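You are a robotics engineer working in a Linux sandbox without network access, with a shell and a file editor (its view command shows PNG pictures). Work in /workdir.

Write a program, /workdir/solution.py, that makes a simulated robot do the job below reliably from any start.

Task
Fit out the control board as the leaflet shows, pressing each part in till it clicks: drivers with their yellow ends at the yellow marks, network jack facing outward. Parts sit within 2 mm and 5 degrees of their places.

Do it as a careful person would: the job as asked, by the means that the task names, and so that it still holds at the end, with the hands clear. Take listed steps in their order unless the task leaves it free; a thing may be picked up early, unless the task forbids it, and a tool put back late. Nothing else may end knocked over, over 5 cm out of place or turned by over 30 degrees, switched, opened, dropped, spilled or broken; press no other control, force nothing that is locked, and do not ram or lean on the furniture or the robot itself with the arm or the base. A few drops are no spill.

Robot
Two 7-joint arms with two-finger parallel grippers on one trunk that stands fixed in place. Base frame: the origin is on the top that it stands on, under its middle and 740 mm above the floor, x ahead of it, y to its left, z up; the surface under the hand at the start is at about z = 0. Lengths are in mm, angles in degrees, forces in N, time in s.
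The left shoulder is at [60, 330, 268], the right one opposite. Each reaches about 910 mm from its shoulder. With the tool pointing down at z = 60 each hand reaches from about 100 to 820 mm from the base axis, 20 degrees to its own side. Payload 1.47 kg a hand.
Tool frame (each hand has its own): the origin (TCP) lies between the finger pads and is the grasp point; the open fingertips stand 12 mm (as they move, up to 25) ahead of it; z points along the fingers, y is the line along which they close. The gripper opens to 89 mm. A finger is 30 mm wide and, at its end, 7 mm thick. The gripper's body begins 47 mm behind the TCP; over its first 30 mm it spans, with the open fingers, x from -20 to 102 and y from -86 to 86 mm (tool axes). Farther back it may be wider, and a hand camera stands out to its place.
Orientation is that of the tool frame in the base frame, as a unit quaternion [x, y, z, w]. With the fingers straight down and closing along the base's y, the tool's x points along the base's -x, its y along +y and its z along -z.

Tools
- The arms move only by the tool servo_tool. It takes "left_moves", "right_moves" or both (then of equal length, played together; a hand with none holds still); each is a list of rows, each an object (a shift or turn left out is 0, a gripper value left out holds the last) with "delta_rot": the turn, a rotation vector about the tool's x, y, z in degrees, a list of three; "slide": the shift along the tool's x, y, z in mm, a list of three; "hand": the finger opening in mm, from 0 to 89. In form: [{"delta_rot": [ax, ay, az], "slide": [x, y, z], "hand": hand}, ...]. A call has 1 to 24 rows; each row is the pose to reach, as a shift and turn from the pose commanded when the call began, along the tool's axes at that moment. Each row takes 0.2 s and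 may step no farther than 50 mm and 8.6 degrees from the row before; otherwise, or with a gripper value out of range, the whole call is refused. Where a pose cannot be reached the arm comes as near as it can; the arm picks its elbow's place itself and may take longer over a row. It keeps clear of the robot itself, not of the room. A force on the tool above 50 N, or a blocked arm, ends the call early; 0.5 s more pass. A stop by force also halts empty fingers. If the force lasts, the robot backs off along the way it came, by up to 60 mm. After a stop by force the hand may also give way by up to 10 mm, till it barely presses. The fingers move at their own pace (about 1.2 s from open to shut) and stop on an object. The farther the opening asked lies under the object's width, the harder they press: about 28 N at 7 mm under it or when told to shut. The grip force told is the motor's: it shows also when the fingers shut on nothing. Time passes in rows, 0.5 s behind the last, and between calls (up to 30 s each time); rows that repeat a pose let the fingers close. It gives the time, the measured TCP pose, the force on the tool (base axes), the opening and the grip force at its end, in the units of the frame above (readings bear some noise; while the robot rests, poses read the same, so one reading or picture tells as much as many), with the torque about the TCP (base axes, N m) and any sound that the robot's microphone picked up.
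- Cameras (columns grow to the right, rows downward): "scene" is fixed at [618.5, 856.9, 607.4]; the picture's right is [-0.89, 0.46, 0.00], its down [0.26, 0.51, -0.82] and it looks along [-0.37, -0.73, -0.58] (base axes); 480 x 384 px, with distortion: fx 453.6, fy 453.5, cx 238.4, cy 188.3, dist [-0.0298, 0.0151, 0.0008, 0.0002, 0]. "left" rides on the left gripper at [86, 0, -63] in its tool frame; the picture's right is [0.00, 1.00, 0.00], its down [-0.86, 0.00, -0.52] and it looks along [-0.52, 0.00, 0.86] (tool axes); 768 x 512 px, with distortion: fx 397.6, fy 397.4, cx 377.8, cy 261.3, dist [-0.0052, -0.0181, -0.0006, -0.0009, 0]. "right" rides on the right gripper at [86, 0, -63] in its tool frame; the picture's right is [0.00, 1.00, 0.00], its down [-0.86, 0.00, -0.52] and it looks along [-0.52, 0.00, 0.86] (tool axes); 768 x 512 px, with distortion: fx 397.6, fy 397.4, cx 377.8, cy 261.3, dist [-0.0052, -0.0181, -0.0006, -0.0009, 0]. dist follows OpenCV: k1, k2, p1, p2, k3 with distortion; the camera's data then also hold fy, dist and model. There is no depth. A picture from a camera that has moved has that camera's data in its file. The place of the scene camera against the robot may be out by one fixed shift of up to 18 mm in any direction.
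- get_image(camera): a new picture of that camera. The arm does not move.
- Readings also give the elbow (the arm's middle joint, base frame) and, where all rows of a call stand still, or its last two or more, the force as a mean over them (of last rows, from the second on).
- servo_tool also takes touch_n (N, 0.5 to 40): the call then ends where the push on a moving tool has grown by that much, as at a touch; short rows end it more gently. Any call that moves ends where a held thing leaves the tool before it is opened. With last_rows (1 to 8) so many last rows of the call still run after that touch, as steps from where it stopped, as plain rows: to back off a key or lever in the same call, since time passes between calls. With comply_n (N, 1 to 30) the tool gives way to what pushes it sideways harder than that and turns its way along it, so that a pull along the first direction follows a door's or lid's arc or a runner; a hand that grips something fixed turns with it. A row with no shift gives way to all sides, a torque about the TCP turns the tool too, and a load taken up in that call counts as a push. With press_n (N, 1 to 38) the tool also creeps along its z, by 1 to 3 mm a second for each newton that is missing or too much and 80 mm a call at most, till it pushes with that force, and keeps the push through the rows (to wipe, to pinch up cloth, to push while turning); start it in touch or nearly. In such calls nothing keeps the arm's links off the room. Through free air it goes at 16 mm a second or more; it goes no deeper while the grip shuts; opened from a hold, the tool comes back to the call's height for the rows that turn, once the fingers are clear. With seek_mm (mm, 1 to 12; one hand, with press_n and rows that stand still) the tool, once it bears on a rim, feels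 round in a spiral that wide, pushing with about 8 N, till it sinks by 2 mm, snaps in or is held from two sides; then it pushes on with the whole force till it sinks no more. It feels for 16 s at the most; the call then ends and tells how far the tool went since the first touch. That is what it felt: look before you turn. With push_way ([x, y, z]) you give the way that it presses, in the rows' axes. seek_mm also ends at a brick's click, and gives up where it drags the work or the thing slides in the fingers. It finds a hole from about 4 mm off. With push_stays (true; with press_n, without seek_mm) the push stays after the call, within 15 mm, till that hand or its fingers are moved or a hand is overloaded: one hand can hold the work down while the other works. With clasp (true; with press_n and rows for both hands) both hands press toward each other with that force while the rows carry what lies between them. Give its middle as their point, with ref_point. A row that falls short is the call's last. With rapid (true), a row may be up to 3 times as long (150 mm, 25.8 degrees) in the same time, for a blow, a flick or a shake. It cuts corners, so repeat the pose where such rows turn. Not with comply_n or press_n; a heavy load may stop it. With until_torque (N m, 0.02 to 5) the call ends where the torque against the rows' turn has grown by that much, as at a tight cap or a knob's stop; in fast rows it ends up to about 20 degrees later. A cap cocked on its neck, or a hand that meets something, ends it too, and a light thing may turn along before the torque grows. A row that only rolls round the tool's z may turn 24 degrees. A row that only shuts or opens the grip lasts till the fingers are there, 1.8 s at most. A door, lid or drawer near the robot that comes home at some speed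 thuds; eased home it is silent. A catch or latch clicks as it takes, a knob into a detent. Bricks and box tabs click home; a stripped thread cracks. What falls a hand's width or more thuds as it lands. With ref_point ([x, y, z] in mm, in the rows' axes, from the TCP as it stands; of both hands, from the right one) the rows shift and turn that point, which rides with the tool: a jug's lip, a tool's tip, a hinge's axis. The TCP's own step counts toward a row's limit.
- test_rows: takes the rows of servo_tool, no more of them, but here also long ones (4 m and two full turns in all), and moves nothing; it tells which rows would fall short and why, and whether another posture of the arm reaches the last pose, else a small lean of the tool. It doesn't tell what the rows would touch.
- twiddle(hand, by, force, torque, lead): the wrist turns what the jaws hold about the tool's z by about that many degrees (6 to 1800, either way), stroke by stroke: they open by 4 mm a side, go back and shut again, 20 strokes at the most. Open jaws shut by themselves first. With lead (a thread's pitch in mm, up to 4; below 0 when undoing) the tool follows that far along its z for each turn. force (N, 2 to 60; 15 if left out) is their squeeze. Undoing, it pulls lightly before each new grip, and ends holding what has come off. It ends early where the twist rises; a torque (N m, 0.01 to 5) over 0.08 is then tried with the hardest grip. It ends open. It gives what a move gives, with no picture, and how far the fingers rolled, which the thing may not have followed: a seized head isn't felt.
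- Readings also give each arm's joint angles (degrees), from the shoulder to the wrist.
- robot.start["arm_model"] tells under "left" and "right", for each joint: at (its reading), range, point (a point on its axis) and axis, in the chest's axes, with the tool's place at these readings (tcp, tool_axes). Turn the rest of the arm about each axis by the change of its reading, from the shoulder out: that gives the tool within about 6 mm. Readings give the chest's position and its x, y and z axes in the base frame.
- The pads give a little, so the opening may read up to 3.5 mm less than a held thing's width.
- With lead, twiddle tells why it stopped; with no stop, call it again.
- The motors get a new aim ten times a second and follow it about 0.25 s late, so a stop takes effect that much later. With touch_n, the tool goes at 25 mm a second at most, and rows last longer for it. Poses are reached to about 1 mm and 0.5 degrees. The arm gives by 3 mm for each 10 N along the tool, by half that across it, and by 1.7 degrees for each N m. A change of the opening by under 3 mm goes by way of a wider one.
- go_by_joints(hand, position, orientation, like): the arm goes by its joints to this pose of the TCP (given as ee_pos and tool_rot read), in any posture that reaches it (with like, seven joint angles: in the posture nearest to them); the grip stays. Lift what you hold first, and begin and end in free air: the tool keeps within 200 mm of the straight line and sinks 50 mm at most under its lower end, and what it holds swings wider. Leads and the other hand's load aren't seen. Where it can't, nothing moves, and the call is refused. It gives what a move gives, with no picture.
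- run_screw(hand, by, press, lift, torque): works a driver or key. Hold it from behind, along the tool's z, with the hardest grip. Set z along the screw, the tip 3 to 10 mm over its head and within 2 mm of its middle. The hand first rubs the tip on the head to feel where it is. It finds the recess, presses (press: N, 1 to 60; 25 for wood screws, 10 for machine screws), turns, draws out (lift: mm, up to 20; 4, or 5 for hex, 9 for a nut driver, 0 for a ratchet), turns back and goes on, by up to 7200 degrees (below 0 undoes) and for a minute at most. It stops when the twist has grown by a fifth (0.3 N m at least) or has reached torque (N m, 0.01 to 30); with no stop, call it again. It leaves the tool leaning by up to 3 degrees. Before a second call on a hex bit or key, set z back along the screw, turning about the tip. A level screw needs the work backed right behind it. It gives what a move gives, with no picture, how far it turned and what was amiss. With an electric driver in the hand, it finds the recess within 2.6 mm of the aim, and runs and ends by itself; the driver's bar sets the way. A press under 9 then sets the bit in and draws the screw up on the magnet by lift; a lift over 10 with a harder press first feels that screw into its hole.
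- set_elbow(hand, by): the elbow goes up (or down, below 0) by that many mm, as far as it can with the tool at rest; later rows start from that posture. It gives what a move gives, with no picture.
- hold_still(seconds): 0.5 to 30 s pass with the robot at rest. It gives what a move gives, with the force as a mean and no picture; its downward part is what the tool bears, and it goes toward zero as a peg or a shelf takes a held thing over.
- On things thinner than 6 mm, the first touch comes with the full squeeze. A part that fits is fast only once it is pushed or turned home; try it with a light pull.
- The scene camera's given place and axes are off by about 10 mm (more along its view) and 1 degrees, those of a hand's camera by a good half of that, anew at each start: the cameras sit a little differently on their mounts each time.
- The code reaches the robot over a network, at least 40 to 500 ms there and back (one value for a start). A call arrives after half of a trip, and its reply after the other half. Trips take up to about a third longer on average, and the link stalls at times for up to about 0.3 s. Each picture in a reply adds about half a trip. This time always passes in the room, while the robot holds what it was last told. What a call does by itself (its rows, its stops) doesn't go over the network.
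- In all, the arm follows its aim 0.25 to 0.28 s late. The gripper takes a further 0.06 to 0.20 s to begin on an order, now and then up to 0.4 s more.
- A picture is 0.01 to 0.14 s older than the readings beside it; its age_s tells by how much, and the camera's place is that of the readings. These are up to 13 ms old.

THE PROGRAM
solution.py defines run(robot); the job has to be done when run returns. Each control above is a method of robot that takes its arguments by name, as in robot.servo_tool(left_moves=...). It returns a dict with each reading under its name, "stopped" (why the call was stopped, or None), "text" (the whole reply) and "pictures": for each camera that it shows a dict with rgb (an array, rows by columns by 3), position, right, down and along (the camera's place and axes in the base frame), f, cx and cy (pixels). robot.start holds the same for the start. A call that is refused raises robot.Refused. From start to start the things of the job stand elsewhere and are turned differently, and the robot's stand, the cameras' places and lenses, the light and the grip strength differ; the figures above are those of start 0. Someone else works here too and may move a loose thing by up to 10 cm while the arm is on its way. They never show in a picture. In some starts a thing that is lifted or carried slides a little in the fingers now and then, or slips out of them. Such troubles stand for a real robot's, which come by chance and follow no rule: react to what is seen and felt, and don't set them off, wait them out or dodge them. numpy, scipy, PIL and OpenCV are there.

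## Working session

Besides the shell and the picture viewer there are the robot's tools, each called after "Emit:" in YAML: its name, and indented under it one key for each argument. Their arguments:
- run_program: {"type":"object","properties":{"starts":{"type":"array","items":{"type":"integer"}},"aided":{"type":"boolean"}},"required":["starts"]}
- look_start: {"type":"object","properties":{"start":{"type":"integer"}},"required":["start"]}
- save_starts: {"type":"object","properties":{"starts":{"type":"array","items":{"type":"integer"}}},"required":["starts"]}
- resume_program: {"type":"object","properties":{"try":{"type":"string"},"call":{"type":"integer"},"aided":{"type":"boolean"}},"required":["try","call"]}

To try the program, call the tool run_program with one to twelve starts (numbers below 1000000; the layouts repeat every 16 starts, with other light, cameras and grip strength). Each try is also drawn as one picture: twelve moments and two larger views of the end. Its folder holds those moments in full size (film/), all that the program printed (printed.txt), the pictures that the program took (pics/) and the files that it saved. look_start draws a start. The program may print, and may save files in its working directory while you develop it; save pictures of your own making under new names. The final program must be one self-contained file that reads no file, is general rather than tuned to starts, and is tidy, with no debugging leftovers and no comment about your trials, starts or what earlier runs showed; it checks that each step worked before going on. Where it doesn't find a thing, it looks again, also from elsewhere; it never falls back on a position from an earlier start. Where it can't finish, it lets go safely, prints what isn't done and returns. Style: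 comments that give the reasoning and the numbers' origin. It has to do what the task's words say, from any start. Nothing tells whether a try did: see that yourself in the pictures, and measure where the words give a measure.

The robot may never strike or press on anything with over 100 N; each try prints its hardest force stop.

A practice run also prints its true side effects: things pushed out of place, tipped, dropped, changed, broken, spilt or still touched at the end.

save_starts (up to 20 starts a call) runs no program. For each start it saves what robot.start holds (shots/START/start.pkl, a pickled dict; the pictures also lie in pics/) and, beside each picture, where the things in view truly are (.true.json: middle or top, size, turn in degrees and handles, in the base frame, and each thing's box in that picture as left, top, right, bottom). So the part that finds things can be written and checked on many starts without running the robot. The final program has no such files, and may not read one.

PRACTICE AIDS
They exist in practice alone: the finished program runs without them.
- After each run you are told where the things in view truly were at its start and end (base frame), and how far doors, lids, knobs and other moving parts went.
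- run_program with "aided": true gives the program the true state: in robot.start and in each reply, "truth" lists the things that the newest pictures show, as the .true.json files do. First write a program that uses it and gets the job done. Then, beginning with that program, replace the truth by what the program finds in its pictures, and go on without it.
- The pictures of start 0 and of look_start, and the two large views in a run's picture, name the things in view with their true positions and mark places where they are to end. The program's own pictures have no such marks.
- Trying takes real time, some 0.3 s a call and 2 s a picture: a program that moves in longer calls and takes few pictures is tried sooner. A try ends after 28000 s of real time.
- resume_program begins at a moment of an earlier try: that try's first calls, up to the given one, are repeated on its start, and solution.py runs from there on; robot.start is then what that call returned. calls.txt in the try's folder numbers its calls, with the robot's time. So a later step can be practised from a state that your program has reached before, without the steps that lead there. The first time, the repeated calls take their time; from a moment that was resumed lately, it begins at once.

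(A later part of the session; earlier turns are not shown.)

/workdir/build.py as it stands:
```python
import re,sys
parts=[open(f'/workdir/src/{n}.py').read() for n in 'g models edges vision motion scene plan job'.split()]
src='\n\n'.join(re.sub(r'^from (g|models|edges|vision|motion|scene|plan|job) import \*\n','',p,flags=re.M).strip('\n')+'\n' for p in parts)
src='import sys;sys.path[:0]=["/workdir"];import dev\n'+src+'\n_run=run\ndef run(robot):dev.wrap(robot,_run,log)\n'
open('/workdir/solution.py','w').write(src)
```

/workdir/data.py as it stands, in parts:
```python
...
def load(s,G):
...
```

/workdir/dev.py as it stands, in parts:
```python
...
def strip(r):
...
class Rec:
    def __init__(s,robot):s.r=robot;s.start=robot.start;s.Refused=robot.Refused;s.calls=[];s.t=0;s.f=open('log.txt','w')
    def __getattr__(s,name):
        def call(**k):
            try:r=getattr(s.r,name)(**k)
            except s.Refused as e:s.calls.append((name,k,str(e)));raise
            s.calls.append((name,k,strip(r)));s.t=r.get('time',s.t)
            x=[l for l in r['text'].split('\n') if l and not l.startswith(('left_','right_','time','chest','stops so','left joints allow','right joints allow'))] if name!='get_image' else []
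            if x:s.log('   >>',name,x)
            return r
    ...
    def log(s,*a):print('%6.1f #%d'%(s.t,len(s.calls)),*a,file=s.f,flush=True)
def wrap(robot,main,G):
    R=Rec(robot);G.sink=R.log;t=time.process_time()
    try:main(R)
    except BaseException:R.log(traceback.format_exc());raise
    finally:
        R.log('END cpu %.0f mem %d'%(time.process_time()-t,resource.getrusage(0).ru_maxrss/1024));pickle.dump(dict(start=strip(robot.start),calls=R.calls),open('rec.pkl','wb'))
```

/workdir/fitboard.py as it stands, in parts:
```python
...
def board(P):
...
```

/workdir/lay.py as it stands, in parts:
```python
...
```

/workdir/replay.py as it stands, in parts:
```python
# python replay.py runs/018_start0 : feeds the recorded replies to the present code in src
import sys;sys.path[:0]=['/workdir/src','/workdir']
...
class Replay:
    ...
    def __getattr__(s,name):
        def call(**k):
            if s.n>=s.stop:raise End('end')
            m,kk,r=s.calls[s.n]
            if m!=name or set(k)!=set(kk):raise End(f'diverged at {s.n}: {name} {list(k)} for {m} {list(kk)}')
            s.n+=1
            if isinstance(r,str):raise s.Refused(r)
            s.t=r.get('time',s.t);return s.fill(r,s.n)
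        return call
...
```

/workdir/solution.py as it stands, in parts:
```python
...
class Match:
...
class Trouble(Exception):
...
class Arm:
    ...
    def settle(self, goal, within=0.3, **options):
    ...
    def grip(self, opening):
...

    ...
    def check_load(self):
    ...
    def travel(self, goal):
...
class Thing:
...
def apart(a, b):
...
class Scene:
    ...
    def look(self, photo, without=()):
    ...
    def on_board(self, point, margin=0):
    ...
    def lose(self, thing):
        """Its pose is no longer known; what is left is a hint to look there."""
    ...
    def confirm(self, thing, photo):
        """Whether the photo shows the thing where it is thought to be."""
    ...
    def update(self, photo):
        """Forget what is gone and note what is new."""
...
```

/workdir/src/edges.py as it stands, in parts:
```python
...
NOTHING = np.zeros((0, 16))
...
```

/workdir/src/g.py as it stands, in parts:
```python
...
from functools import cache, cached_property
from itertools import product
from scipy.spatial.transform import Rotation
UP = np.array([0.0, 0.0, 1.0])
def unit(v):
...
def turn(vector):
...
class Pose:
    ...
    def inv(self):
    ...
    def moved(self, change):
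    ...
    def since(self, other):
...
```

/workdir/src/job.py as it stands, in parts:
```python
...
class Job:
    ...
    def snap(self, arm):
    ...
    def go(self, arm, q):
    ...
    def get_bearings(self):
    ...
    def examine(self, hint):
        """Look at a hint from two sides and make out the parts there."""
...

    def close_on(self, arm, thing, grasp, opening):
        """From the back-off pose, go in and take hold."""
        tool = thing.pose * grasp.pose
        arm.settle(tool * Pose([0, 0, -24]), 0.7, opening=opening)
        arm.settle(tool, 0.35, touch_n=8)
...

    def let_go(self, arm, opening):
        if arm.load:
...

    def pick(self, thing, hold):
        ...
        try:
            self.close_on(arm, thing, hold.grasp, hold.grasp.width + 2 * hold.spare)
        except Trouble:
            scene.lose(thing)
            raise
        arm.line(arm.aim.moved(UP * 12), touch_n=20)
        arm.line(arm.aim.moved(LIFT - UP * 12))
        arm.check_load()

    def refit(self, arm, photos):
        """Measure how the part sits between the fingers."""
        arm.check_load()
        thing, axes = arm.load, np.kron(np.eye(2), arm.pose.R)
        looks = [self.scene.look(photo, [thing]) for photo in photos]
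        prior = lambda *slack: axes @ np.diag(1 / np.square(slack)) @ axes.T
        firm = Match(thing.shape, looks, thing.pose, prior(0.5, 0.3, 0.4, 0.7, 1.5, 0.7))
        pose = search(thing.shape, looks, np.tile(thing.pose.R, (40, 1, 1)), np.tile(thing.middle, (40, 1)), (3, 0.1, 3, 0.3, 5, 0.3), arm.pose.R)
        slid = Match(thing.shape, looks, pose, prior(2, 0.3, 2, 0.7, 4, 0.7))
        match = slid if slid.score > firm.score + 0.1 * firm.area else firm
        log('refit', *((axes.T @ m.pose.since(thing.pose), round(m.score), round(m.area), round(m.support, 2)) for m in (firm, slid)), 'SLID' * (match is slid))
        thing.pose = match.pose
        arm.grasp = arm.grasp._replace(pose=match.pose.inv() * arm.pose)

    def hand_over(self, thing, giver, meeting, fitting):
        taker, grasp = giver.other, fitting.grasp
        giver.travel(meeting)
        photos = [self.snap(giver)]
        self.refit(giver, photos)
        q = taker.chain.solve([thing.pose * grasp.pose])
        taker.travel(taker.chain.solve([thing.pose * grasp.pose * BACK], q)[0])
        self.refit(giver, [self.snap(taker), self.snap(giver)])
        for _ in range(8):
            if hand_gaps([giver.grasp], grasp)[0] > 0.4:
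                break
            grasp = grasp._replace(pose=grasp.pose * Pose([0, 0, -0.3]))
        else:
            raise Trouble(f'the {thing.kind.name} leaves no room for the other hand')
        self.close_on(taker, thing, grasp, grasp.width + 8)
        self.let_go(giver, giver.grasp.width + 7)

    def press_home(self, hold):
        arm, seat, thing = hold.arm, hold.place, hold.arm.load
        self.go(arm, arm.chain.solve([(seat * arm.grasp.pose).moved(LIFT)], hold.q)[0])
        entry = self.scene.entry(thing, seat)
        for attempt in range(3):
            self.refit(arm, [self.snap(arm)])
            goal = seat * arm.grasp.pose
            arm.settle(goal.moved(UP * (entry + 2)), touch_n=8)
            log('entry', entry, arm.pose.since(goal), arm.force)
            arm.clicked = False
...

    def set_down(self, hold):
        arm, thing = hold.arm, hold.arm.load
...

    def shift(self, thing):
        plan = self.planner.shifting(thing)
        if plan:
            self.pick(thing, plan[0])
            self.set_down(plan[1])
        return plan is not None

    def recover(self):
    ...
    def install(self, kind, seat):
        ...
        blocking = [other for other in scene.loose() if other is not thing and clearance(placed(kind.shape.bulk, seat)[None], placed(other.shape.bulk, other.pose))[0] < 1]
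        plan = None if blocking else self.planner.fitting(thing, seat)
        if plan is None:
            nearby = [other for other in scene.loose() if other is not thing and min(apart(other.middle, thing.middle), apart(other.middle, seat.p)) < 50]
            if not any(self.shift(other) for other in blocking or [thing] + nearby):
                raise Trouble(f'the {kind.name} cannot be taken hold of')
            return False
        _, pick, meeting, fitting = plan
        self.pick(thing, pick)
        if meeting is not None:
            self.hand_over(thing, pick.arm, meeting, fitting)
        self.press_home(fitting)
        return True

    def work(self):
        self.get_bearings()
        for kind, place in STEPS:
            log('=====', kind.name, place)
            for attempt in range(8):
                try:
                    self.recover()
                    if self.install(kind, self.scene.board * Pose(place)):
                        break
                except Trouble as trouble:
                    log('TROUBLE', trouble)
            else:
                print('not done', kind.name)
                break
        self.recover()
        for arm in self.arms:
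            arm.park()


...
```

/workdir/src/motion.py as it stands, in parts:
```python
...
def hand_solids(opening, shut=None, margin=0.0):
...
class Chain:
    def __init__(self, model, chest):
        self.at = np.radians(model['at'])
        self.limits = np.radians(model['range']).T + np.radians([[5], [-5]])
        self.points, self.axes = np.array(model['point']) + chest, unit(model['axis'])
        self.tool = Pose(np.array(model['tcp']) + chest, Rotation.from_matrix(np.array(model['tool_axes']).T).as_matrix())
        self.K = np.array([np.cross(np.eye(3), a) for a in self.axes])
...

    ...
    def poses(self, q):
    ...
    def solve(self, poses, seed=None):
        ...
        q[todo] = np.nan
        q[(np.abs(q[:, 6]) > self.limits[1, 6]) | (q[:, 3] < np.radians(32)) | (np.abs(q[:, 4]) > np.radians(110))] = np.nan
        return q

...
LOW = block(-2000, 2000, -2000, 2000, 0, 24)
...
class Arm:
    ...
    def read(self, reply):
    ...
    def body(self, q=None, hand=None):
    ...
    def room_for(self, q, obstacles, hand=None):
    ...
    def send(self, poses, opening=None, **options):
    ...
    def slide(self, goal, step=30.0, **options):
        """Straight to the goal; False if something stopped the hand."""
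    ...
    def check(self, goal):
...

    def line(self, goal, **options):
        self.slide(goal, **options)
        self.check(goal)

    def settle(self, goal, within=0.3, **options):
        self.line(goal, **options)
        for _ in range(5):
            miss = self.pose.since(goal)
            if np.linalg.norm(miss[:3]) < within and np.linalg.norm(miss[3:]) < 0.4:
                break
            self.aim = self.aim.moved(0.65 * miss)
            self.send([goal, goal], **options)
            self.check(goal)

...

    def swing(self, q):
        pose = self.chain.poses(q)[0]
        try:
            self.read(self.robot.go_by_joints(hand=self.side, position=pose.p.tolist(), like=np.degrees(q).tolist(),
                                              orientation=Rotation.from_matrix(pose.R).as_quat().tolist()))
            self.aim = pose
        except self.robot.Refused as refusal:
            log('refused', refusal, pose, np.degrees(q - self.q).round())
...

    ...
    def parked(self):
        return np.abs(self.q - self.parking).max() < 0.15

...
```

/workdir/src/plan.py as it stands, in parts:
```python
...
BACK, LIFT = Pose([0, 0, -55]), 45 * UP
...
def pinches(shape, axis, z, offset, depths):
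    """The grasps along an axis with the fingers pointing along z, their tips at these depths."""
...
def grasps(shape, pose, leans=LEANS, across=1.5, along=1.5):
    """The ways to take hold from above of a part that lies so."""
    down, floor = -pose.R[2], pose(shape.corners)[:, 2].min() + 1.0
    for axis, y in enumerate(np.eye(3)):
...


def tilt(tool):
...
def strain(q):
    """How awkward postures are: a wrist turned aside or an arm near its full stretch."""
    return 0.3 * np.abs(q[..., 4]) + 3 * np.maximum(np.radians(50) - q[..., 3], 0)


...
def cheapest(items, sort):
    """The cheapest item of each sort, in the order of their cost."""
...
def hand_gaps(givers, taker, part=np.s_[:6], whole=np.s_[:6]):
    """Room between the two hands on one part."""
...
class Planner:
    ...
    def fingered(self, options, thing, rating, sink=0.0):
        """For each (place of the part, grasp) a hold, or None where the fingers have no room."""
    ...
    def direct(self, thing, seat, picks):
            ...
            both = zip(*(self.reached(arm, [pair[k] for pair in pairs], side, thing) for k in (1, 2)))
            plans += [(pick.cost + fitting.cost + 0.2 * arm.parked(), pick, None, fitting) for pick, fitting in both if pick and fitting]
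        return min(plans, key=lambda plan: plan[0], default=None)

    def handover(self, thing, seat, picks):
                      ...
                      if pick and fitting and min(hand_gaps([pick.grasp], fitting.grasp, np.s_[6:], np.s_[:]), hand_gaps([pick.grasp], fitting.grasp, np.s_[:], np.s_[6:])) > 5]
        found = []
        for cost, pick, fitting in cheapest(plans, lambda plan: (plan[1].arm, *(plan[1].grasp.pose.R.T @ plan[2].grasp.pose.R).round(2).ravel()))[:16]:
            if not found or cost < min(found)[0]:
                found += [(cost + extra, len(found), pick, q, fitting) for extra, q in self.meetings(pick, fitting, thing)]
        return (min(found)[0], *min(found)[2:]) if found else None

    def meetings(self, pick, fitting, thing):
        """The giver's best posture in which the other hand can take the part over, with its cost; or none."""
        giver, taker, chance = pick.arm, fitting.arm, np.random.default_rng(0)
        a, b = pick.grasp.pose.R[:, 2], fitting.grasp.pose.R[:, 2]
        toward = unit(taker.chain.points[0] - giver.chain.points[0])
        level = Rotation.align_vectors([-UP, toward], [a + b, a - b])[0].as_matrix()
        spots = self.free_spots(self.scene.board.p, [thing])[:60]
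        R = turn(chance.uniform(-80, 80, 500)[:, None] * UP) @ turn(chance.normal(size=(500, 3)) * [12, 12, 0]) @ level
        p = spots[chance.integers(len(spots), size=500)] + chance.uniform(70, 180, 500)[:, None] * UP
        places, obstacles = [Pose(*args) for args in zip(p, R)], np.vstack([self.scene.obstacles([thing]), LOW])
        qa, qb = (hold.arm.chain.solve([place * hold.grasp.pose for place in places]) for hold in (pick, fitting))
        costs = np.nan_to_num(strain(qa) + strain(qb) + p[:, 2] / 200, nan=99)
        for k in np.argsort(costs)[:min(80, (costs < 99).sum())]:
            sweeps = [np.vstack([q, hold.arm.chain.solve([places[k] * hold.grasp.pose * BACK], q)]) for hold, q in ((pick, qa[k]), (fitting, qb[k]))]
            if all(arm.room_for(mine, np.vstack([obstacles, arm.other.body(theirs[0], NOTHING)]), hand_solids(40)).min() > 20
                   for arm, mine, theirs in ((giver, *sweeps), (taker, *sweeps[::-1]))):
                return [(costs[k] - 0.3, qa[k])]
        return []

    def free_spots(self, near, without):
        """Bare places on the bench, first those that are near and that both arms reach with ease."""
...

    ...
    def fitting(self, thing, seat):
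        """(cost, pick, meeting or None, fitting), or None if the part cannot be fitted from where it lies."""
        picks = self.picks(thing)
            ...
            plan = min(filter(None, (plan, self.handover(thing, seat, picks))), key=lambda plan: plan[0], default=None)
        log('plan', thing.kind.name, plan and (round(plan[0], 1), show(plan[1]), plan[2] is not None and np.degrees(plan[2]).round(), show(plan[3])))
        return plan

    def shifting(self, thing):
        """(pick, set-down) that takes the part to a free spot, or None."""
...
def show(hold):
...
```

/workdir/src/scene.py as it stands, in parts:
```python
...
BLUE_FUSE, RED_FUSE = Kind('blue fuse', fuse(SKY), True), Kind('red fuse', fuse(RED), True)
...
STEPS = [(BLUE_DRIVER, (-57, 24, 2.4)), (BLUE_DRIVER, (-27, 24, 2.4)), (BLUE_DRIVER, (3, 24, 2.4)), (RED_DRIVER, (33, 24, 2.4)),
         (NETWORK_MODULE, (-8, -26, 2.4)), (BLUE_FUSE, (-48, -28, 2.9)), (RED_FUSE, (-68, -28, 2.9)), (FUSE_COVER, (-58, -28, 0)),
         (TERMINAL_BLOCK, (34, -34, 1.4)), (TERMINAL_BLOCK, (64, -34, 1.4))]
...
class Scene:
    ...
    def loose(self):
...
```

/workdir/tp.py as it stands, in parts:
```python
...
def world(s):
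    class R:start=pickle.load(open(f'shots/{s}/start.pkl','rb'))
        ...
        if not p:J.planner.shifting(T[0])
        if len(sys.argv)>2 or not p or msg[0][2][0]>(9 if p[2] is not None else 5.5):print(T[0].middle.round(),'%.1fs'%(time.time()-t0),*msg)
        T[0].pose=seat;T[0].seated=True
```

```bash
cd /workdir && python - <<'E'
import re
s=open('src/motion.py').read()
s=s.replace("""        self.limits = np.radians(model['range']).T + np.radians([[5], [-5]])
""","""        self.limits = np.radians(model['range']).T + np.radians([[5], [-5]])
        self.limits[0, [3, 5]] = np.radians([38, 14])
""")
s=s.replace("""        q[(np.abs(q[:, 6]) > self.limits[1, 6]) | (q[:, 3] < np.radians(32)) | (np.abs(q[:, 4]) > np.radians(110))] = np.nan
""","""        q[np.abs(q[:, 6]) > self.limits[1, 6]] = np.nan
""")
s=s.replace("""    def line(self, goal, **options):
        self.slide(goal, **options)
        self.check(goal)
""","""    def line(self, goal, **options):
        if self.slide(goal, **options) and np.linalg.norm(self.pose.p - goal.p) > 2.5:
            self.aim = self.pose
            self.slide(goal, **options)
        self.check(goal)

    def seek(self, force):
        \"\"\"Press down and feel for the hole; returns how far the hand sank.\"\"\"
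        before = self.pose.p[2]
        if self.send([self.aim] * 3, press_n=force, seek_mm=4, push_way=(-self.aim.R[2]).tolist()):
            self.aim = self.aim.moved(UP * (self.pose.p[2] - self.aim.p[2] - 0.3 * self.force[2]))
        return before - self.pose.p[2]
""")
s=s.replace("""    def swing(self, q):
        pose = self.chain.poses(q)[0]
        try:
""","""    def swing(self, q):
        middle, pose = self.chain.poses([(self.q + q) / 2, q])
        if np.linalg.norm(np.cross(middle.p - pose.p, self.pose.p - pose.p)) > 130 * np.linalg.norm(self.pose.p - pose.p) + 1:
            self.swing((self.q + q) / 2)
            return self.swing(q)
        try:
""")
s=s.replace("np.abs(self.q - self.parking).max() < 0.15","np.abs(self.q - self.parking).max() < 0.3")
open('src/motion.py','w').write(s)
s=open('src/plan.py').read()
s=s.replace("return 0.3 * np.abs(q[..., 4]) + 3 * np.maximum(np.radians(50) - q[..., 3], 0)","return 0.3 * np.abs(q[..., 4]) + 2 * np.maximum(np.radians(75) - q[..., 3], 0) + 3 * np.maximum(np.radians(22) - q[..., 5], 0)")
open('src/plan.py','w').write(s)
E
cat > t4.py <<'E'
from tp import *
J=world(0);a=J.arms[0];rng=np.random.default_rng(0)
q=np.radians(rng.uniform([-30,-30,0,60,-150,20,-160],[90,60,0,170,150,110,160],(2000,7)))
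P=a.chain.poses(q);k=[i for i,p in enumerate(P) if 20<p.p[2]<300 and p.R[2,2]<0.1];q=q[k];P=[P[i] for i in k]
t=time.time();s=a.chain.solve(P);print(len(P),time.time()-t)
for lo in range(0,150,30):
    m=(np.abs(np.degrees(q[:,4]))>lo)&(np.abs(np.degrees(q[:,4]))<lo+30);print(lo,m.sum(),np.isfinite(s[m,0]).mean(),(np.abs(s-q)[m].max(1)<0.05).mean())
for st in (0,1,6):
  J=world(st);sc=J.scene
  for kind,place in STEPS[5:7]:
    th=[t for t in sc.loose() if t.kind is kind][0];seat=sc.board*Pose(place)
    picks=J.planner.picks(th);print(st,kind.name,th.pose,th.pose(th.shape.corners)[:,2].min(),len(picks))
    picks=[p for p in picks if p.grasp.pose.R[2,2]>-0.6 and abs(p.grasp.pose.R[1,1])>.9]
    upright=[g for g in grasps(th.shape,seat,[0],6,0.8) if g.area>40 and g.bite>4 and g.lever<4];print('  ',len(picks),[(g.width,round(g.bite,1),g.area,g.pose.p.round(1)) for g in upright if g.width<6 and abs(g.pose.p[1])<1])
    if picks:
      g=min([g for g in upright if g.width<6],key=lambda g:g.bite);G=hand_gaps([p.grasp for p in picks],g)
      print('  ',sorted([(round(gp,1),round(p.grasp.area),round(p.grasp.bite,1),round(tilt(p.place*p.grasp.pose))) for gp,p in zip(G,picks)],reverse=True)[:8])
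E
python t4.py
```

```text
641 0.025760889053344727
0 161 1.0 1.0
30 177 1.0 1.0
60 126 1.0 1.0
90 95 0.9894736842105263 0.9894736842105263
120 82 0.7804878048780488 0.7804878048780488
0 blue fuse [268.8 278.    1.8] [57.  88.1 -0. ] 0.0002543074244767407 122
   112 [(4.7, 13.8, 227.0, array([ 0. ,  0. , 30.2])), (4.7, 13.0, 227.0, array([ 0.,  0., 31.])), (4.7, 12.2, 227.0, array([ 0. ,  0. , 31.8])), (4.7, 11.4, 209.0, array([ 0. ,  0. , 32.6])), (4.7, 10.6, 200.0, array([ 0. ,  0. , 33.4])), (4.7, 9.8, 182.0, array([ 0. ,  0. , 34.2])), (4.7, 9.0, 164.0, array([ 0.,  0., 35.])), (4.7, 8.2, 155.0, array([ 0. ,  0. , 35.8])), (4.7, 7.4, 137.0, array([ 0. ,  0. , 36.6])), (4.7, 6.6, 128.0, array([ 0. ,  0. , 37.4])), (4.7, 5.8, 110.0, array([ 0. ,  0. , 38.2])), (4.7, 5.0, 92.0, array([ 0.,  0., 39.])), (4.7, 4.2, 83.0, array([ 0. ,  0. , 39.8]))]
   [(3.7, 12, 2.6, 0), (2.2, 16, 2.7, 0), (1.9, 11, 2.4, 7), (0.7, 21, 2.7, 0), (0.4, 14, 2.4, 7), (-0.3, 10, 2.2, 15), (-0.8, 26, 2.8, 0), (-1.1, 18, 2.4, 7)]
0 red fuse [220.3 278.2   1.8] [-104.    88.1   -0. ] 0.0002543074244767407 122
   112 [(4.7, 13.8, 227.0, array([ 0. ,  0. , 30.2])), (4.7, 13.0, 227.0, array([ 0.,  0., 31.])), (4.7, 12.2, 227.0, array([ 0. ,  0. , 31.8])), (4.7, 11.4, 209.0, array([ 0. ,  0. , 32.6])), (4.7, 10.6, 200.0, array([ 0. ,  0. , 33.4])), (4.7, 9.8, 182.0, array([ 0. ,  0. , 34.2])), (4.7, 9.0, 164.0, array([ 0.,  0., 35.])), (4.7, 8.2, 155.0, array([ 0. ,  0. , 35.8])), (4.7, 7.4, 137.0, array([ 0. ,  0. , 36.6])), (4.7, 6.6, 128.0, array([ 0. ,  0. , 37.4])), (4.7, 5.8, 110.0, array([ 0. ,  0. , 38.2])), (4.7, 5.0, 92.0, array([ 0.,  0., 39.])), (4.7, 4.2, 83.0, array([ 0. ,  0. , 39.8]))]
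   [(3.7, 12, 2.6, 0), (2.2, 16, 2.7, 0), (1.9, 11, 2.4, 7), (0.7, 21, 2.7, 0), (0.4, 14, 2.4, 7), (-0.3, 10, 2.2, 15), (-0.8, 26, 2.8, 0), (-1.1, 18, 2.4, 7)]
1 blue fuse [402.5 159.9   2.5] [-82.4  87.7 -22.5] 0.6592303586312276 106
   96 [(4.7, 13.8, 227.0, array([ 0. ,  0. , 30.2])), (4.7, 13.0, 227.0, array([ 0.,  0., 31.])), (4.7, 12.2, 227.0, array([ 0. ,  0. , 31.8])), (4.7, 11.4, 209.0, array([ 0. ,  0. , 32.6])), (4.7, 10.6, 200.0, array([ 0. ,  0. , 33.4])), (4.7, 9.8, 182.0, array([ 0. ,  0. , 34.2])), (4.7, 9.0, 164.0, array([ 0.,  0., 35.])), (4.7, 8.2, 155.0, array([ 0. ,  0. , 35.8])), (4.7, 7.4, 137.0, array([ 0. ,  0. , 36.6])), (4.7, 6.6, 128.0, array([ 0. ,  0. , 37.4])), (4.7, 5.8, 110.0, array([ 0. ,  0. , 38.2])), (4.7, 5.0, 92.0, array([ 0.,  0., 39.])), (4.7, 4.2, 83.0, array([ 0. ,  0. , 39.8]))]
   [(-0.4, 10, 2.0, 15), (-1.9, 12, 2.0, 15), (-2.8, 9, 1.9, 25), (-2.9, 14, 2.1, 15), (-3.8, 34, 2.7, 1), (-3.9, 22, 2.4, 7), (-4.1, 10, 1.9, 25), (-4.5, 16, 2.1, 15)]
1 red fuse [402.8  51.5   2.9] [93.7 87.3 -4.6] 1.1476647133672155 126
   115 [(4.7, 13.8, 227.0, array([ 0. ,  0. , 30.2])), (4.7, 13.0, 227.0, array([ 0.,  0., 31.])), (4.7, 12.2, 227.0, array([ 0. ,  0. , 31.8])), (4.7, 11.4, 209.0, array([ 0. ,  0. , 32.6])), (4.7, 10.6, 200.0, array([ 0. ,  0. , 33.4])), (4.7, 9.8, 182.0, array([ 0. ,  0. , 34.2])), (4.7, 9.0, 164.0, array([ 0.,  0., 35.])), (4.7, 8.2, 155.0, array([ 0. ,  0. , 35.8])), (4.7, 7.4, 137.0, array([ 0. ,  0. , 36.6])), (4.7, 6.6, 128.0, array([ 0. ,  0. , 37.4])), (4.7, 5.8, 110.0, array([ 0. ,  0. , 38.2])), (4.7, 5.0, 92.0, array([ 0.,  0., 39.])), (4.7, 4.2, 83.0, array([ 0. ,  0. , 39.8]))]
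   [(3.5, 12, 2.6, 0), (2.0, 16, 2.7, 0), (1.7, 11, 2.3, 7), (0.5, 21, 2.7, 0), (0.2, 14, 2.4, 7), (-0.5, 10, 2.1, 15), (-1.0, 26, 2.8, 0), (-1.3, 18, 2.4, 7)]
6 blue fuse [363. 298.   8.] [-47.   0.   0.] 8.0 325
   0 [(4.7, 13.8, 227.0, array([ 0. ,  0. , 30.2])), (4.7, 13.0, 227.0, array([ 0.,  0., 31.])), (4.7, 12.2, 227.0, array([ 0. ,  0. , 31.8])), (4.7, 11.4, 209.0, array([ 0. ,  0. , 32.6])), (4.7, 10.6, 200.0, array([ 0. ,  0. , 33.4])), (4.7, 9.8, 182.0, array([ 0. ,  0. , 34.2])), (4.7, 9.0, 164.0, array([ 0.,  0., 35.])), (4.7, 8.2, 155.0, array([ 0. ,  0. , 35.8])), (4.7, 7.4, 137.0, array([ 0. ,  0. , 36.6])), (4.7, 6.6, 128.0, array([ 0. ,  0. , 37.4])), (4.7, 5.8, 110.0, array([ 0. ,  0. , 38.2])), (4.7, 5.0, 92.0, array([ 0.,  0., 39.])), (4.7, 4.2, 83.0, array([ 0. ,  0. , 39.8]))]
6 red fuse [339.8 317.3   1.6] [156.5  87.3  -6.4] -0.1292054696526055 112
   101 [(4.7, 13.8, 227.0, array([ 0. ,  0. , 30.2])), (4.7, 13.0, 227.0, array([ 0.,  0., 31.])), (4.7, 12.2, 227.0, array([ 0. ,  0. , 31.8])), (4.7, 11.4, 209.0, array([ 0. ,  0. , 32.6])), (4.7, 10.6, 200.0, array([ 0. ,  0. , 33.4])), (4.7, 9.8, 182.0, array([ 0. ,  0. , 34.2])), (4.7, 9.0, 164.0, array([ 0.,  0., 35.])), (4.7, 8.2, 155.0, array([ 0. ,  0. , 35.8])), (4.7, 7.4, 137.0, array([ 0. ,  0. , 36.6])), (4.7, 6.6, 128.0, array([ 0. ,  0. , 37.4])), (4.7, 5.8, 110.0, array([ 0. ,  0. , 38.2])), (4.7, 5.0, 92.0, array([ 0.,  0., 39.])), (4.7, 4.2, 83.0, array([ 0. ,  0. , 39.8]))]
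   [(-2.1, 8, 1.8, 25), (-3.0, 15, 2.2, 15), (-3.1, 10, 2.0, 25), (-4.1, 11, 2.0, 25), (-4.5, 17, 2.3, 15), (-5.4, 40, 3.0, 0), (-5.5, 40, 3.6, 0), (-5.5, 40, 3.6, 0)]
```

```bash
cd /workdir && cat > t4.py <<'E'
from tp import *
J=world(1);sc=J.scene
th=[t for t in sc.loose() if t.kind is BLUE_FUSE][0]
for g in grasps(th.shape,th.pose,[0]):
    if abs(g.pose.R[1,1])>.9:print(g.width,g.area,round(g.bite,1),g.pose.p, J.planner.fingered([(th.pose,g)],th,pick_cost)[0] is not None)
print(sc.board.inv()(th.middle),sc.board.inv()*th.pose)
E
python t4.py
```

```text
19.0 37.25 3.4 [-24.25   0.    10.42] True
19.0 18.5 1.9 [-25.75   0.    10.47] True
18.4 10.75 2.4 [-24.79   0.    -3.62] False
18.4 15.25 2.5 [-24.73   0.    -2.12] False
18.4 19.75 2.6 [-24.68   0.    -0.62] False
18.4 24.25 2.6 [-24.62   0.     0.88] False
18.4 28.75 2.7 [-24.56   0.     2.38] False
19.0 33.75 2.7 [-24.5    0.     3.88] True
19.0 37.25 2.8 [-24.44   0.     5.38] True
19.0 18.5 1.8 [-25.94   0.     5.43] True
19.0 37.25 3.3 [-24.38   0.     6.87] True
19.0 18.5 1.9 [-25.88   0.     6.93] True
19.0 37.25 3.4 [-24.33   0.     8.37] True
19.0 18.5 1.9 [-25.83   0.     8.43] True
19.0 10.0 2.6 [-23.44   0.    31.95] True
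19.0 14.5 3.4 [-23.49   0.    30.45] True
19.0 7.75 1.9 [-24.99   0.    30.5 ] True
19.0 19.0 3.4 [-23.55   0.    28.95] True
19.0 10.0 1.9 [-25.05   0.    29.01] True
19.0 23.5 3.4 [-23.61   0.    27.45] True
19.0 12.25 1.9 [-25.11   0.    27.51] True
19.0 28.0 3.4 [-23.66   0.    25.95] True
19.0 14.5 1.9 [-25.16   0.    26.01] True
19.0 32.25 3.4 [-23.72   0.    24.45] True
19.0 16.5 1.9 [-25.22   0.    24.51] True
19.0 36.0 3.4 [-23.78   0.    22.95] True
19.0 18.0 1.9 [-25.28   0.    23.01] True
19.0 37.25 3.4 [-23.83   0.    21.45] True
19.0 18.5 1.9 [-25.33   0.    21.51] True
19.0 37.25 3.4 [-23.89   0.    19.96] True
19.0 18.5 1.9 [-25.39   0.    20.01] True
19.0 37.25 3.4 [-23.95   0.    18.46] True
19.0 18.5 1.9 [-25.45   0.    18.51] True
19.0 37.25 3.4 [-24.     0.    16.96] True
19.0 18.5 1.9 [-25.5    0.    17.01] True
19.0 37.25 3.4 [-24.06   0.    15.46] True
19.0 18.5 1.9 [-25.56   0.    15.52] True
19.0 37.25 3.4 [-24.12   0.    13.96] True
19.0 18.5 1.9 [-25.62   0.    14.02] True
19.0 37.25 3.4 [-24.17   0.    12.46] True
19.0 18.5 1.9 [-25.67   0.    12.52] True
[  9.91  85.95 -12.69] [  7.5  76.8 -13.1] [ 52.6  87.7 -22.5]
```

```bash
cd /workdir && python - <<'E'
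s=open('src/plan.py').read()
a=s.index("        found = []\n        for cost, pick, fitting in cheapest(plans");b=s.index("    def free_spots")
s=s[:a]+'''        found = []
        for cost, pick, fitting in cheapest(plans, lambda plan: (plan[1].arm, *(plan[1].grasp.pose.R.T @ plan[2].grasp.pose.R).round(2).ravel()))[:16]:
            if not found or cost < min(plan[0] for plan in found):
                found += [(cost + meeting[0], pick, fitting) for meeting in islice(self.meetings(pick, fitting, thing), 1)]
        return min(found, key=lambda plan: plan[0], default=None)

    def meetings(self, pick, fitting, thing):
        """Postures in which one hand can take the part from the other, best first: (cost, giver's joints, taker's joints)."""
        giver, taker, chance = pick.arm, fitting.arm, np.random.default_rng(0)
        a, b = pick.grasp.pose.R[:, 2], fitting.grasp.pose.R[:, 2]
        toward = unit(taker.chain.points[0] - giver.chain.points[0])
        level = Rotation.align_vectors([-UP, toward], [a + b, a - b])[0].as_matrix()
        spots, n = self.free_spots(self.scene.board.p, [thing])[:80], 1500
        R = turn(chance.uniform(-110, 110, n)[:, None] * UP) @ turn(chance.normal(size=(n, 3)) * [20, 20, 0]) @ level
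        p = spots[chance.integers(len(spots), size=n)] + chance.uniform(60, 150, n)[:, None] * UP
        places, obstacles = [Pose(*args) for args in zip(p, R)], np.vstack([self.scene.obstacles([thing]), LOW])
        qa, qb = (hold.arm.chain.solve([place * hold.grasp.pose for place in places]) for hold in (pick, fitting))
        costs = np.nan_to_num(strain(qa) + strain(qb) + p[:, 2] / 200, nan=99)
        for k in np.argsort(costs)[:min(200, (costs < 99).sum())]:
            sweeps = [np.vstack([q, hold.arm.chain.solve([places[k] * hold.grasp.pose * BACK], q)]) for hold, q in ((pick, qa[k]), (fitting, qb[k]))]
            if all(arm.room_for(mine, np.vstack([obstacles, arm.other.body(theirs[0], NOTHING)]), hand_solids(40)).min() > 22
                   for arm, mine, theirs in ((giver, *sweeps), (taker, *sweeps[::-1]))):
                yield costs[k] - 0.3, qa[k], qb[k]

'''+s[b:]
s=s.replace("pick, None, fitting) for pick, fitting in both","pick, fitting) for pick, fitting in both")
s=s.replace('''"""(cost, pick, meeting or None, fitting), or None if the part cannot be fitted from where it lies."""''','''"""(cost, pick, fitting), or None if the part cannot be fitted from where it lies."""''')
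s=s.replace("show(plan[1]), plan[2] is not None and np.degrees(plan[2]).round(), show(plan[3])))","show(plan[1]), show(plan[2])))")
open('src/plan.py','w').write(s)
s=open('src/g.py').read().replace("from itertools import product","from itertools import islice, product");open('src/g.py','w').write(s)
s=open('tp.py').read().replace("(9 if p[2] is not None else 5.5):print(T[0].middle.round(),'%.1fs'%(time.time()-t0),*msg)","(5.5):print(T[0].middle.round(),'%.1fs'%(time.time()-t0),*[str(m).replace('  ',' ').replace('. ',' ').replace(\"'\",'') for m in msg],p and p[1].arm is not p[2].arm and [np.degrees(q).round().astype(int) for q in next(J.planner.meetings(p[1],p[2],T[0]))[1:]])");open('tp.py','w').write(s)
E
(python tp.py "range(0,16,2)" > o1.txt &  python tp.py "range(1,16,2)" > o2.txt; wait); cat o1.txt o2.txt | sed 's/tcp\[[^]]*\]//g; s/lev[0-9.]* //g' | cut -c1-260
```

```text
== start 0
[274. 286.   2.] 1.1s (plan, blue fuse, None) (shift, blue fuse, r c2.9 w19.0 a39 b3.5 sp5 tilt0  q[ 71  52  0  74  -0  55 -166.], r c0.0 w19.0 a39 b3.5 sp5 tilt0  q[ 71 18  0 132 -0 30 -19.]) None
[218. 269.   2.] 1.4s (plan, red fuse, (8.2, r c3.0 w18.4 a12 b2.6 sp5 tilt0  q[75 46 0 85 -0 50 -1.], l c2.6 w4.7 a128 b6.6 sp3 tilt0  q[ 8 -7  0 158 -0 29 -37.])) [array([ 68,  26,   0, 110,  45,  66,  45]), array([137, -35,   0, 174, -32,  78,  59])]
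== start 2
[424.  48.   2.] 1.2s (plan, blue fuse, (7.5, r c3.0 w18.4 a12 b2.6 sp5 tilt0  q[ 48  27  0 116  -0  37 -103.], l c2.1 w4.7 a128 b6.6 sp5 tilt0  q[ 10 -9  0 161 -0 29 145.])) [array([ 72,  26,   0, 110,  36,  66,  53]), array([140, -15,   0, 167, -35,  73,  77
[559. 206.   2.] 1.1s (plan, red fuse, (10.7, l c4.5 w18.4 a11 b2.4 sp5 tilt7  q[ 14 25  0 123 -2 25  9.], r c3.8 w4.7 a92 b5.0 sp3 tilt0  q[ 62 58  0 57  0 65 107.])) [array([ 64,  31,   0, 100,  27,  74,  39]), array([109, -20,   0, 169, -43,  67,  62])]
== start 4
[89. 60.  2.] 0.7s (plan, blue fuse, None) None
[192. 283.   2.] 1.0s (plan, red fuse, (8.2, r c3.3 w18.4 a12 b2.6 sp5 tilt0  q[78 42 0 91 0 47 3.], l c2.6 w4.7 a128 b6.6 sp3 tilt0  q[ 8 -7  0 158 -0 29 -37.])) [array([71, 41,  0, 84, -9, 36, 40]), array([-21,  31,   0, 111,  14, 105, -74])]
[278. 128.   8.] 6.3s (plan, terminal block, (6.5, r c2.8 w7.0 a21 b3.3 sp5 tilt15  q[ 63  30  0 107  5  57 -164.], l c1.5 w12.8 a176 b10.9 sp5 tilt0  q[ 24 -18  0 169 -0 29 69.])) [array([  75,   24,    0,  116,    0,   20, -151]), array([ -15,   13,    0,  1
== start 6
[331. 320.   2.] 0.7s (plan, red fuse, None) (shift, red fuse, l c2.2 w19.0 a40 b3.6 sp5 tilt0  q[ 1 -12  0 171 -1 21 -15.], l c0.0 w19.0 a40 b3.6 sp5 tilt1  q[ 48  9  0 146 -0 26 169.]) None
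== start 8
[257.  17.   2.] 2.9s (plan, blue fuse, (7.5, r c3.1 w18.4 a12 b2.6 sp5 tilt0  q[ 62 10  0 144 -0 26 89.], l c2.1 w4.7 a128 b6.6 sp5 tilt0  q[ 10 -9  0 161 -0 29 145.])) [array([ 49,  45,   0,  86,  17,  22, -29]), array([-13,  46,   0,  86,  42,  94, 125])]
[472. 340.   2.] 2.1s (plan, red fuse, (8.6, l c3.0 w18.4 a12 b2.6 sp5 tilt0  q[ -3  13  0 140  -0  27 -123.], r c3.3 w4.7 a128 b6.6 sp3 tilt0  q[ 62 58  0 57  0 65 -73.])) [array([ -12,   46,    0,   88,   43,   92, -146]), array([49, 43,  0, 86, 17, 23, 61])
== start 10
[330. 109.   7.] 0.8s (plan, blue fuse, None) (shift, blue fuse, r c1.7 w19.0 a48 b5.7 sp5 tilt0  q[ 57 26  0 119  0 35 119.], r c1.4 w19.0 a48 b5.7 sp5 tilt40  q[ 47  44  0  89  11  86 -168.]) None
[235. 160.   8.] 3.8s (plan, red fuse, (7.2, r c2.5 w0.8 a30 b5.7 sp5 tilt1  q[ 68 27  0 116 -0 38 83.], l c2.3 w4.7 a182 b9.8 sp3 tilt0  q[ 8 -7  0 158 -0 28 -37.])) [array([ 69,  31,   0, 104,  39,  68,  40]), array([131, -16,   0, 168, -32,  73, 157])]
== start 12
[169. 189.   2.] 1.3s (plan, blue fuse, (7.8, r c3.4 w18.4 a12 b2.6 sp5 tilt0  q[ 78 27  0 118 -0 36  9.], l c2.1 w4.7 a128 b6.6 sp5 tilt0  q[ 10 -9  0 161 -0 29 145.])) [array([  82,   17,    0,  124,   40,   58, -127]), array([ 142,    6,    0,  145,  -30,  
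== start 14
[484. 168.   2.] 2.7s (plan, blue fuse, (7.5, r c3.1 w18.4 a12 b2.6 sp5 tilt0  q[ 49  52  0  73  0  55 -137.], l c2.1 w4.7 a128 b6.6 sp5 tilt0  q[ 10 -9  0 161 -0 29 145.])) [array([  40,   24,    0,  117,   20,   83, -170]), array([ 85,  15,   0, 127, -45,  6
[191.  32.   2.] 1.8s (plan, red fuse, (8.0, r c3.0 w18.4 a12 b2.6 sp5 tilt0  q[ 70  6  0 149  0 24 -15.], l c2.6 w4.7 a128 b6.6 sp3 tilt0  q[ 8 -7  0 158 -0 29 -37.])) [array([  45,   41,    0,   90,   26,   94, -166]), array([  77,   -1,    0,  146,  -46,   
== start 1
[407. 152.   3.] 0.7s (plan, blue fuse, None) (shift, blue fuse, r c1.9 w19.0 a37 b3.4 sp5 tilt1  q[ 53 38  0 97  1 45 -67.], r c0.0 w19.0 a37 b3.4 sp5 tilt0  q[ 56 16  0 135  0 29 -4.]) None
[401.  61.   3.] 1.4s (plan, red fuse, (8.0, r c3.0 w18.4 a12 b2.6 sp5 tilt0  q[ 48 25  0 120 -0 35 -50.], l c2.6 w4.7 a128 b6.6 sp3 tilt0  q[ 8 -7  0 158 -0 29 -37.])) [array([  73,   22,    0,  118,   42,   62, -141]), array([ 132,   -6,    0,  156,  -31,   
== start 3
[389.  11.   2.] 2.2s (plan, blue fuse, (7.6, r c3.0 w18.4 a12 b2.6 sp5 tilt0  q[ 47  20  0 129  -0  31 -120.], l c2.1 w4.7 a128 b6.6 sp5 tilt0  q[ 10 -9  0 161  0 29 145.])) [array([ 49,  38,   0,  92,  19,  25, 151]), array([-11,  42,   0,  90,  43,  95, -53
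[ 245. -103.    1.] 1.9s (plan, red fuse, (7.9, r c3.0 w18.4 a12 b2.8 sp5 tilt1  q[ 53 -4  0 163  1 22 120.], l c2.5 w4.7 a137 b7.4 sp3 tilt0  q[ 8 -7  0 158  0 29 143.])) [array([  74,   23,    0,  116,   38,   64, -129]), array([ 139,   -7,    0,  160,  -36,
== start 5
[218. 141.  18.] 0.7s (plan, blue fuse, (9.9, r c3.9 w4.7 a27 b4.2 sp2 tilt0  q[ 74 22  0 122 -0 37 -79.], r c5.9 w4.7 a27 b4.2 sp5 tilt0  q[ 68 35  0 98 -0 47 -67.])) False
[277. 209.  18.] 0.7s (plan, red fuse, (11.4, l c5.2 w4.7 a62 b5.4 sp2 tilt25  q[ 18  -6  0 157  21  50 -156.], l c6.0 w4.7 a62 b5.4 sp3 tilt25  q[ 29  0  0 147 -8 57 170.])) False
[337. 106.   7.] 3.1s (plan, terminal block, (12.1, r c5.1 w21.9 a10 b1.9 sp5 tilt35  q[ 46  27  0 120  55  44 -127.], l c4.4 w15.8 a94 b8.5 sp2 tilt0  q[ 53 -18  0 170 -0 29  8.])) [array([ 41,  48,   0,  74,  18, 104, 118]), array([ 63,  -4,   0, 154, -75,  
== start 7
[287. 147.  18.] 2.0s (plan, red fuse, None) None
== start 9
[415. 210.  17.] 0.9s (plan, blue fuse, (7.6, l c3.2 w4.7 a52 b3.2 sp3 tilt0  q[ 20  3  0 148 -0 29 118.], l c4.3 w4.7 a52 b3.2 sp5 tilt0  q[ 9 -12  0 162 -0 30 -36.])) False
[450. 128.   2.] 1.3s (plan, red fuse, (8.6, r c3.6 w18.4 a12 b2.6 sp5 tilt0  q[ 50  38  0  98  -0  44 -138.], l c2.6 w4.7 a128 b6.6 sp3 tilt0  q[ 8 -7  0 158 -0 29 -37.])) [array([  71,   41,    0,   84,   -9,   36, -140]), array([-21,  31,   0, 111,  14, 105
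[76. -2. 11.] 3.1s (plan, terminal block, None) (shift, terminal block, l c2.7 w12.8 a48 b6.4 sp5 tilt45  q[ 68  26  0 123  27  71 -161.], l c1.6 w12.8 a48 b6.4 sp5 tilt45  q[ 59  25  0 125  42  65 -152.]) None
== start 11
[ 168. -113.    2.] 1.5s (plan, blue fuse, (7.5, l c2.8 w18.4 a16 b2.7 sp5 tilt0  q[ 76 20  0 129 -0 31  3.], r c2.3 w4.7 a110 b5.8 sp5 tilt0  q[ 66 33  0 100  0 46 -69.])) [array([-32,  12,   0, 133,  26,  92,  18]), array([ 70,  32,   0,  98,  -7,  23, 103])
[ 16. 160.   2.] 0.8s (plan, red fuse, None) (shift, red fuse, l c3.8 w19.0 a12 b2.5 sp5 tilt25  q[125 -19  0 175 -29 44 -29.], l c1.1 w19.0 a12 b2.5 sp5 tilt25  q[ 80 32  0 106 -5 67 -7.]) None
== start 13
[260. -13.   2.] 2.8s (plan, blue fuse, (7.5, l c3.0 w18.4 a12 b2.6 sp5 tilt0  q[ 62 10  0 144 -0 26 104.], r c2.1 w4.7 a128 b6.6 sp5 tilt0  q[ 66 34  0 100  0 46 -69.])) [array([ 83,  11,   0, 133, -42,  59, 128]), array([ 42,  29,   0, 108,  23,  90, -80])]
[199.  31.   3.] 0.6s (plan, red fuse, None) (shift, red fuse, r c1.6 w19.0 a40 b3.6 sp5 tilt0  q[ 69  8  0 146  -0  25 -147.], r c0.0 w19.0 a40 b3.6 sp5 tilt1  q[ 60  4  0 153  0 22 -0.]) None
== start 15
[238. 277.   2.] 1.9s (plan, blue fuse, (7.5, r c3.0 w18.4 a12 b2.6 sp5 tilt0  q[75 44 0 87 -0 49 62.], l c2.1 w4.7 a128 b6.6 sp5 tilt0  q[ 10 -9  0 161  0 29 145.])) [array([  71,   26,    0,  112,   40,   65, -140]), array([ 132,  -11,    0,  162,  -31,   73
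```

```bash
cd /workdir && python - <<'E'
s=open('src/job.py').read()
a=s.index("    def close_on(");b=s.index("    def let_go(")
s=s[:a]+'''    def close_on(self, arm, thing, grasp, spare):
        """From the back-off pose, go in and take hold."""
        tool, opening = thing.pose * grasp.pose, grasp.width + 2 * spare
        arm.settle(tool * Pose([0, 0, -24]), 1.0, opening=opening)
        try:
            arm.settle(tool, 0.35 if grasp.bite < 7 or spare < 4 else 0.8, touch_n=8)
        except Trouble:
            if np.linalg.norm(arm.pose.p - tool.p) > 1.5:
                raise
        shift = (tool.inv() * arm.pose).p * [1, 0, 1]
        arm.grip(grasp.width - 8)
        log('closed', arm.side, arm.opening, grasp.width, shift, arm.force)
        if not arm.pinches(grasp):
            self.let_go(arm, opening)
            raise Trouble(f'the fingers missed the {thing.kind.name}')
        arm.grasp, arm.load, thing.held = grasp._replace(pose=grasp.pose * Pose(shift)), thing, True

'''+s[b:]
s=s.replace("""            self.close_on(arm, thing, hold.grasp, hold.grasp.width + 2 * hold.spare)
        except Trouble:
            scene.lose(thing)
""","""            self.close_on(arm, thing, hold.grasp, hold.spare)
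        except Trouble:
            scene.failures.append((arm, thing.pose * hold.grasp.pose))
            scene.lose(thing)
""")
s=s.replace("""        arm.line(arm.aim.moved(UP * 12), touch_n=20)
""","""        arm.line(arm.aim.moved(UP * 12), touch_n=20)
        log('lifted', arm.force, arm.opening)
""")
a=s.index("    def refit(");b=s.index("    def set_down(")
s=s[:a]+'''    def refit(self, arm, photos):
        """Measure how the part sits between the fingers."""
        arm.check_load()
        thing, axes = arm.load, np.kron(np.eye(2), arm.pose.R)
        looks = [self.scene.look(photo, [thing]) for photo in photos]
        prior = lambda *slack: axes @ np.diag(1 / np.square(slack)) @ axes.T
        match = Match(thing.shape, looks, thing.pose, prior(0.7, 0.7, 0.7, 0.5, 1.5, 0.5), (4, 3, 2, 1.5))
        change = axes.T @ match.pose.since(thing.pose)
        log('refit', change, round(match.score), round(match.area), round(match.support, 2))
        thing.pose = thing.pose.moved(axes @ (change * [1, 0, 1, 0, 1, 0]))
        arm.grasp = arm.grasp._replace(pose=thing.pose.inv() * arm.pose)

    def hand_over(self, thing, pick, fitting):
        giver, taker, grasp = pick.arm, fitting.arm, fitting.grasp
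        for _, mine, theirs in islice(self.planner.meetings(pick._replace(grasp=giver.grasp), fitting, thing), 4):
            try:
                self.go(giver, mine)
                self.refit(giver, [self.snap(giver)])
                taker.travel(taker.chain.solve([thing.pose * grasp.pose * BACK], theirs)[0])
                break
            except NoWay as trouble:
                log('no meeting', trouble, np.degrees(mine), np.degrees(theirs))
        else:
            raise Trouble('the hands find no place to meet')
        self.refit(giver, [self.snap(taker), self.snap(giver)])
        for _ in range(8):
            if hand_gaps([giver.grasp], grasp)[0] > 0.4:
                break
            grasp = grasp._replace(pose=grasp.pose * Pose([0, 0, -0.3]))
        else:
            raise Trouble(f'the {thing.kind.name} leaves no room for the other hand')
        self.close_on(taker, thing, grasp, 4)
        self.let_go(giver, giver.grasp.width + 7)

    def press_home(self, hold):
        arm, seat, thing = hold.arm, hold.place, hold.arm.load
        self.go(arm, arm.chain.solve([(seat * arm.grasp.pose).moved(LIFT)], hold.q)[0])
        entry = self.scene.entry(thing, seat)
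        for attempt in range(2):
            self.refit(arm, [self.snap(arm)])
            goal = seat * arm.grasp.pose
            arm.settle(goal.moved(UP * (entry + 2)), 0.6, touch_n=8)
            log('entry', entry, arm.pose.since(goal), arm.force)
            arm.clicked = False
            for _ in range(3):
                sunk = arm.seek(20)
                log('pressed', arm.pose.since(goal), arm.force, arm.clicked)
                if arm.clicked or sunk < 3 or arm.pose.p[2] < goal.p[2]:
                    break
            if arm.clicked:
                break
            arm.line(arm.aim.moved(UP * 15))
            arm.line(goal.moved(LIFT))
        else:
            raise Trouble(f'the {thing.kind.name} does not click in')
        self.let_go(arm, arm.grasp.width + 2 * hold.spare)
        thing.pose, thing.seated = seat, True
        photo = self.snap(arm)
        self.scene.confirm(thing, photo)
        self.scene.update(photo)

'''+s[b:]
a=s.index("        plan = None if blocking");b=s.index("    def work(")
s=s[:a]+'''        plan = None if blocking else self.planner.fitting(thing, seat)
        if plan and plan[0] > 9.5 and self.shift(thing, plan[1].cost):
            return False
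        if plan is None:
            nearby = [other for other in scene.loose() if other is not thing and min(apart(other.middle, thing.middle), apart(other.middle, seat.p)) < 50]
            if not any(self.shift(other) for other in blocking or [thing] + nearby):
                raise Trouble(f'the {kind.name} cannot be taken hold of')
            return False
        _, pick, fitting = plan
        self.pick(thing, pick)
        if fitting.arm is not pick.arm:
            self.hand_over(thing, pick, fitting)
        self.press_home(fitting)
        return True

    def clear_board(self):
        """Take off the board what the parts fitted before it would hem in."""
        scene = self.scene
        for _ in range(6):
            if hints := [hint for hint in scene.hints if scene.on_board(hint.middle, 10)]:
                self.examine(hints[0])
        for thing in [thing for thing in scene.loose() if scene.on_board(thing.middle, 10)]:
            before = [Thing(kind, scene.board * Pose(place)) for kind, place in takewhile(lambda step: step[0] is not thing.kind, STEPS)]
            scene.things += before
            plan = self.planner.fitting(thing, scene.board * Pose(STEPS[len(before)][1]))
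            scene.things = [other for other in scene.things if other not in before]
            if plan is None or plan[0] > 9.5:
                self.shift(thing)

'''+s[b:]
s=s.replace("""    def shift(self, thing):
        plan = self.planner.shifting(thing)
        if plan:
            self.pick(thing, plan[0])
            self.set_down(plan[1])
        return plan is not None
""","""    def shift(self, thing, limit=np.inf):
        plan = self.planner.shifting(thing)
        if plan is None or plan[0].cost > limit - 0.5:
            return False
        self.pick(thing, plan[0])
        self.set_down(plan[1])
        return True
""")
s=s.replace("""        self.get_bearings()
        for kind""","""        self.get_bearings()
        try:
            self.clear_board()
        except Trouble as trouble:
            log('TROUBLE', trouble)
        for kind""")
open('src/job.py','w').write(s)
s=open('src/g.py').read().replace("import islice, product","import islice, product, takewhile");open('src/g.py','w').write(s)
s=open('src/plan.py').read().replace("pose(shape.corners)[:, 2].min() + 1.0","pose(shape.corners)[:, 2].min() + 0.6");open('src/plan.py','w').write(s)
s=open('dev.py').read()
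s=s.replace("s.calls.append((name,k,strip(r)));s.t=r.get('time',s.t)","s.calls.append((name,k,strip(r)));s.t=r.get('time',s.t);s.truth=r.get('truth') if name=='get_image' else s.truth")
s=s.replace("s.calls=[];s.t=0;","s.calls=[];s.t=0;s.truth=None;")
s=s.replace("""def wrap(robot,main,G):
    R=Rec(robot);G.sink=R.log;t=time.process_time()
""","""def hook(G):
    Job,log=G['Job'],G['log'];old=Job.refit
    def refit(self,arm,photos):
        T=self.robot.truth;m=arm.load.middle;R=arm.load.pose.R
        if T:
            t=min(T,key=lambda t:np.linalg.norm(t['centre']-m));log('  TRUE in hand',(t['centre']-m)@arm.pose.R,'tilt %d/%.0f yaw %d/%.0f'%(t['tilt'],np.degrees(np.arccos(R[2,2])),t['yaw'],np.degrees(np.arctan2(R[1,0],R[0,0]))))
        return old(self,arm,photos)
    Job.refit=refit
def wrap(robot,main,G):
    R=Rec(robot);G['log'].sink=R.log;t=time.process_time();hook(G)
""")
open('dev.py','w').write(s)
s=open('build.py').read().replace("dev.wrap(robot,_run,log)","dev.wrap(robot,_run,globals())");open('build.py','w').write(s)
s=open('replay.py').read().replace("s.t=r.get('time',s.t);return","s.t=r.get('time',s.t);s.truth=r.get('truth') if name=='get_image' else s.truth;return").replace("s.k=0;","s.k=0;s.truth=None;");open('replay.py','w').write(s)
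E
python build.py && python -c "import solution" && python -m pyflakes solution.py 2>/dev/null | head
```

```text
(no output)
```

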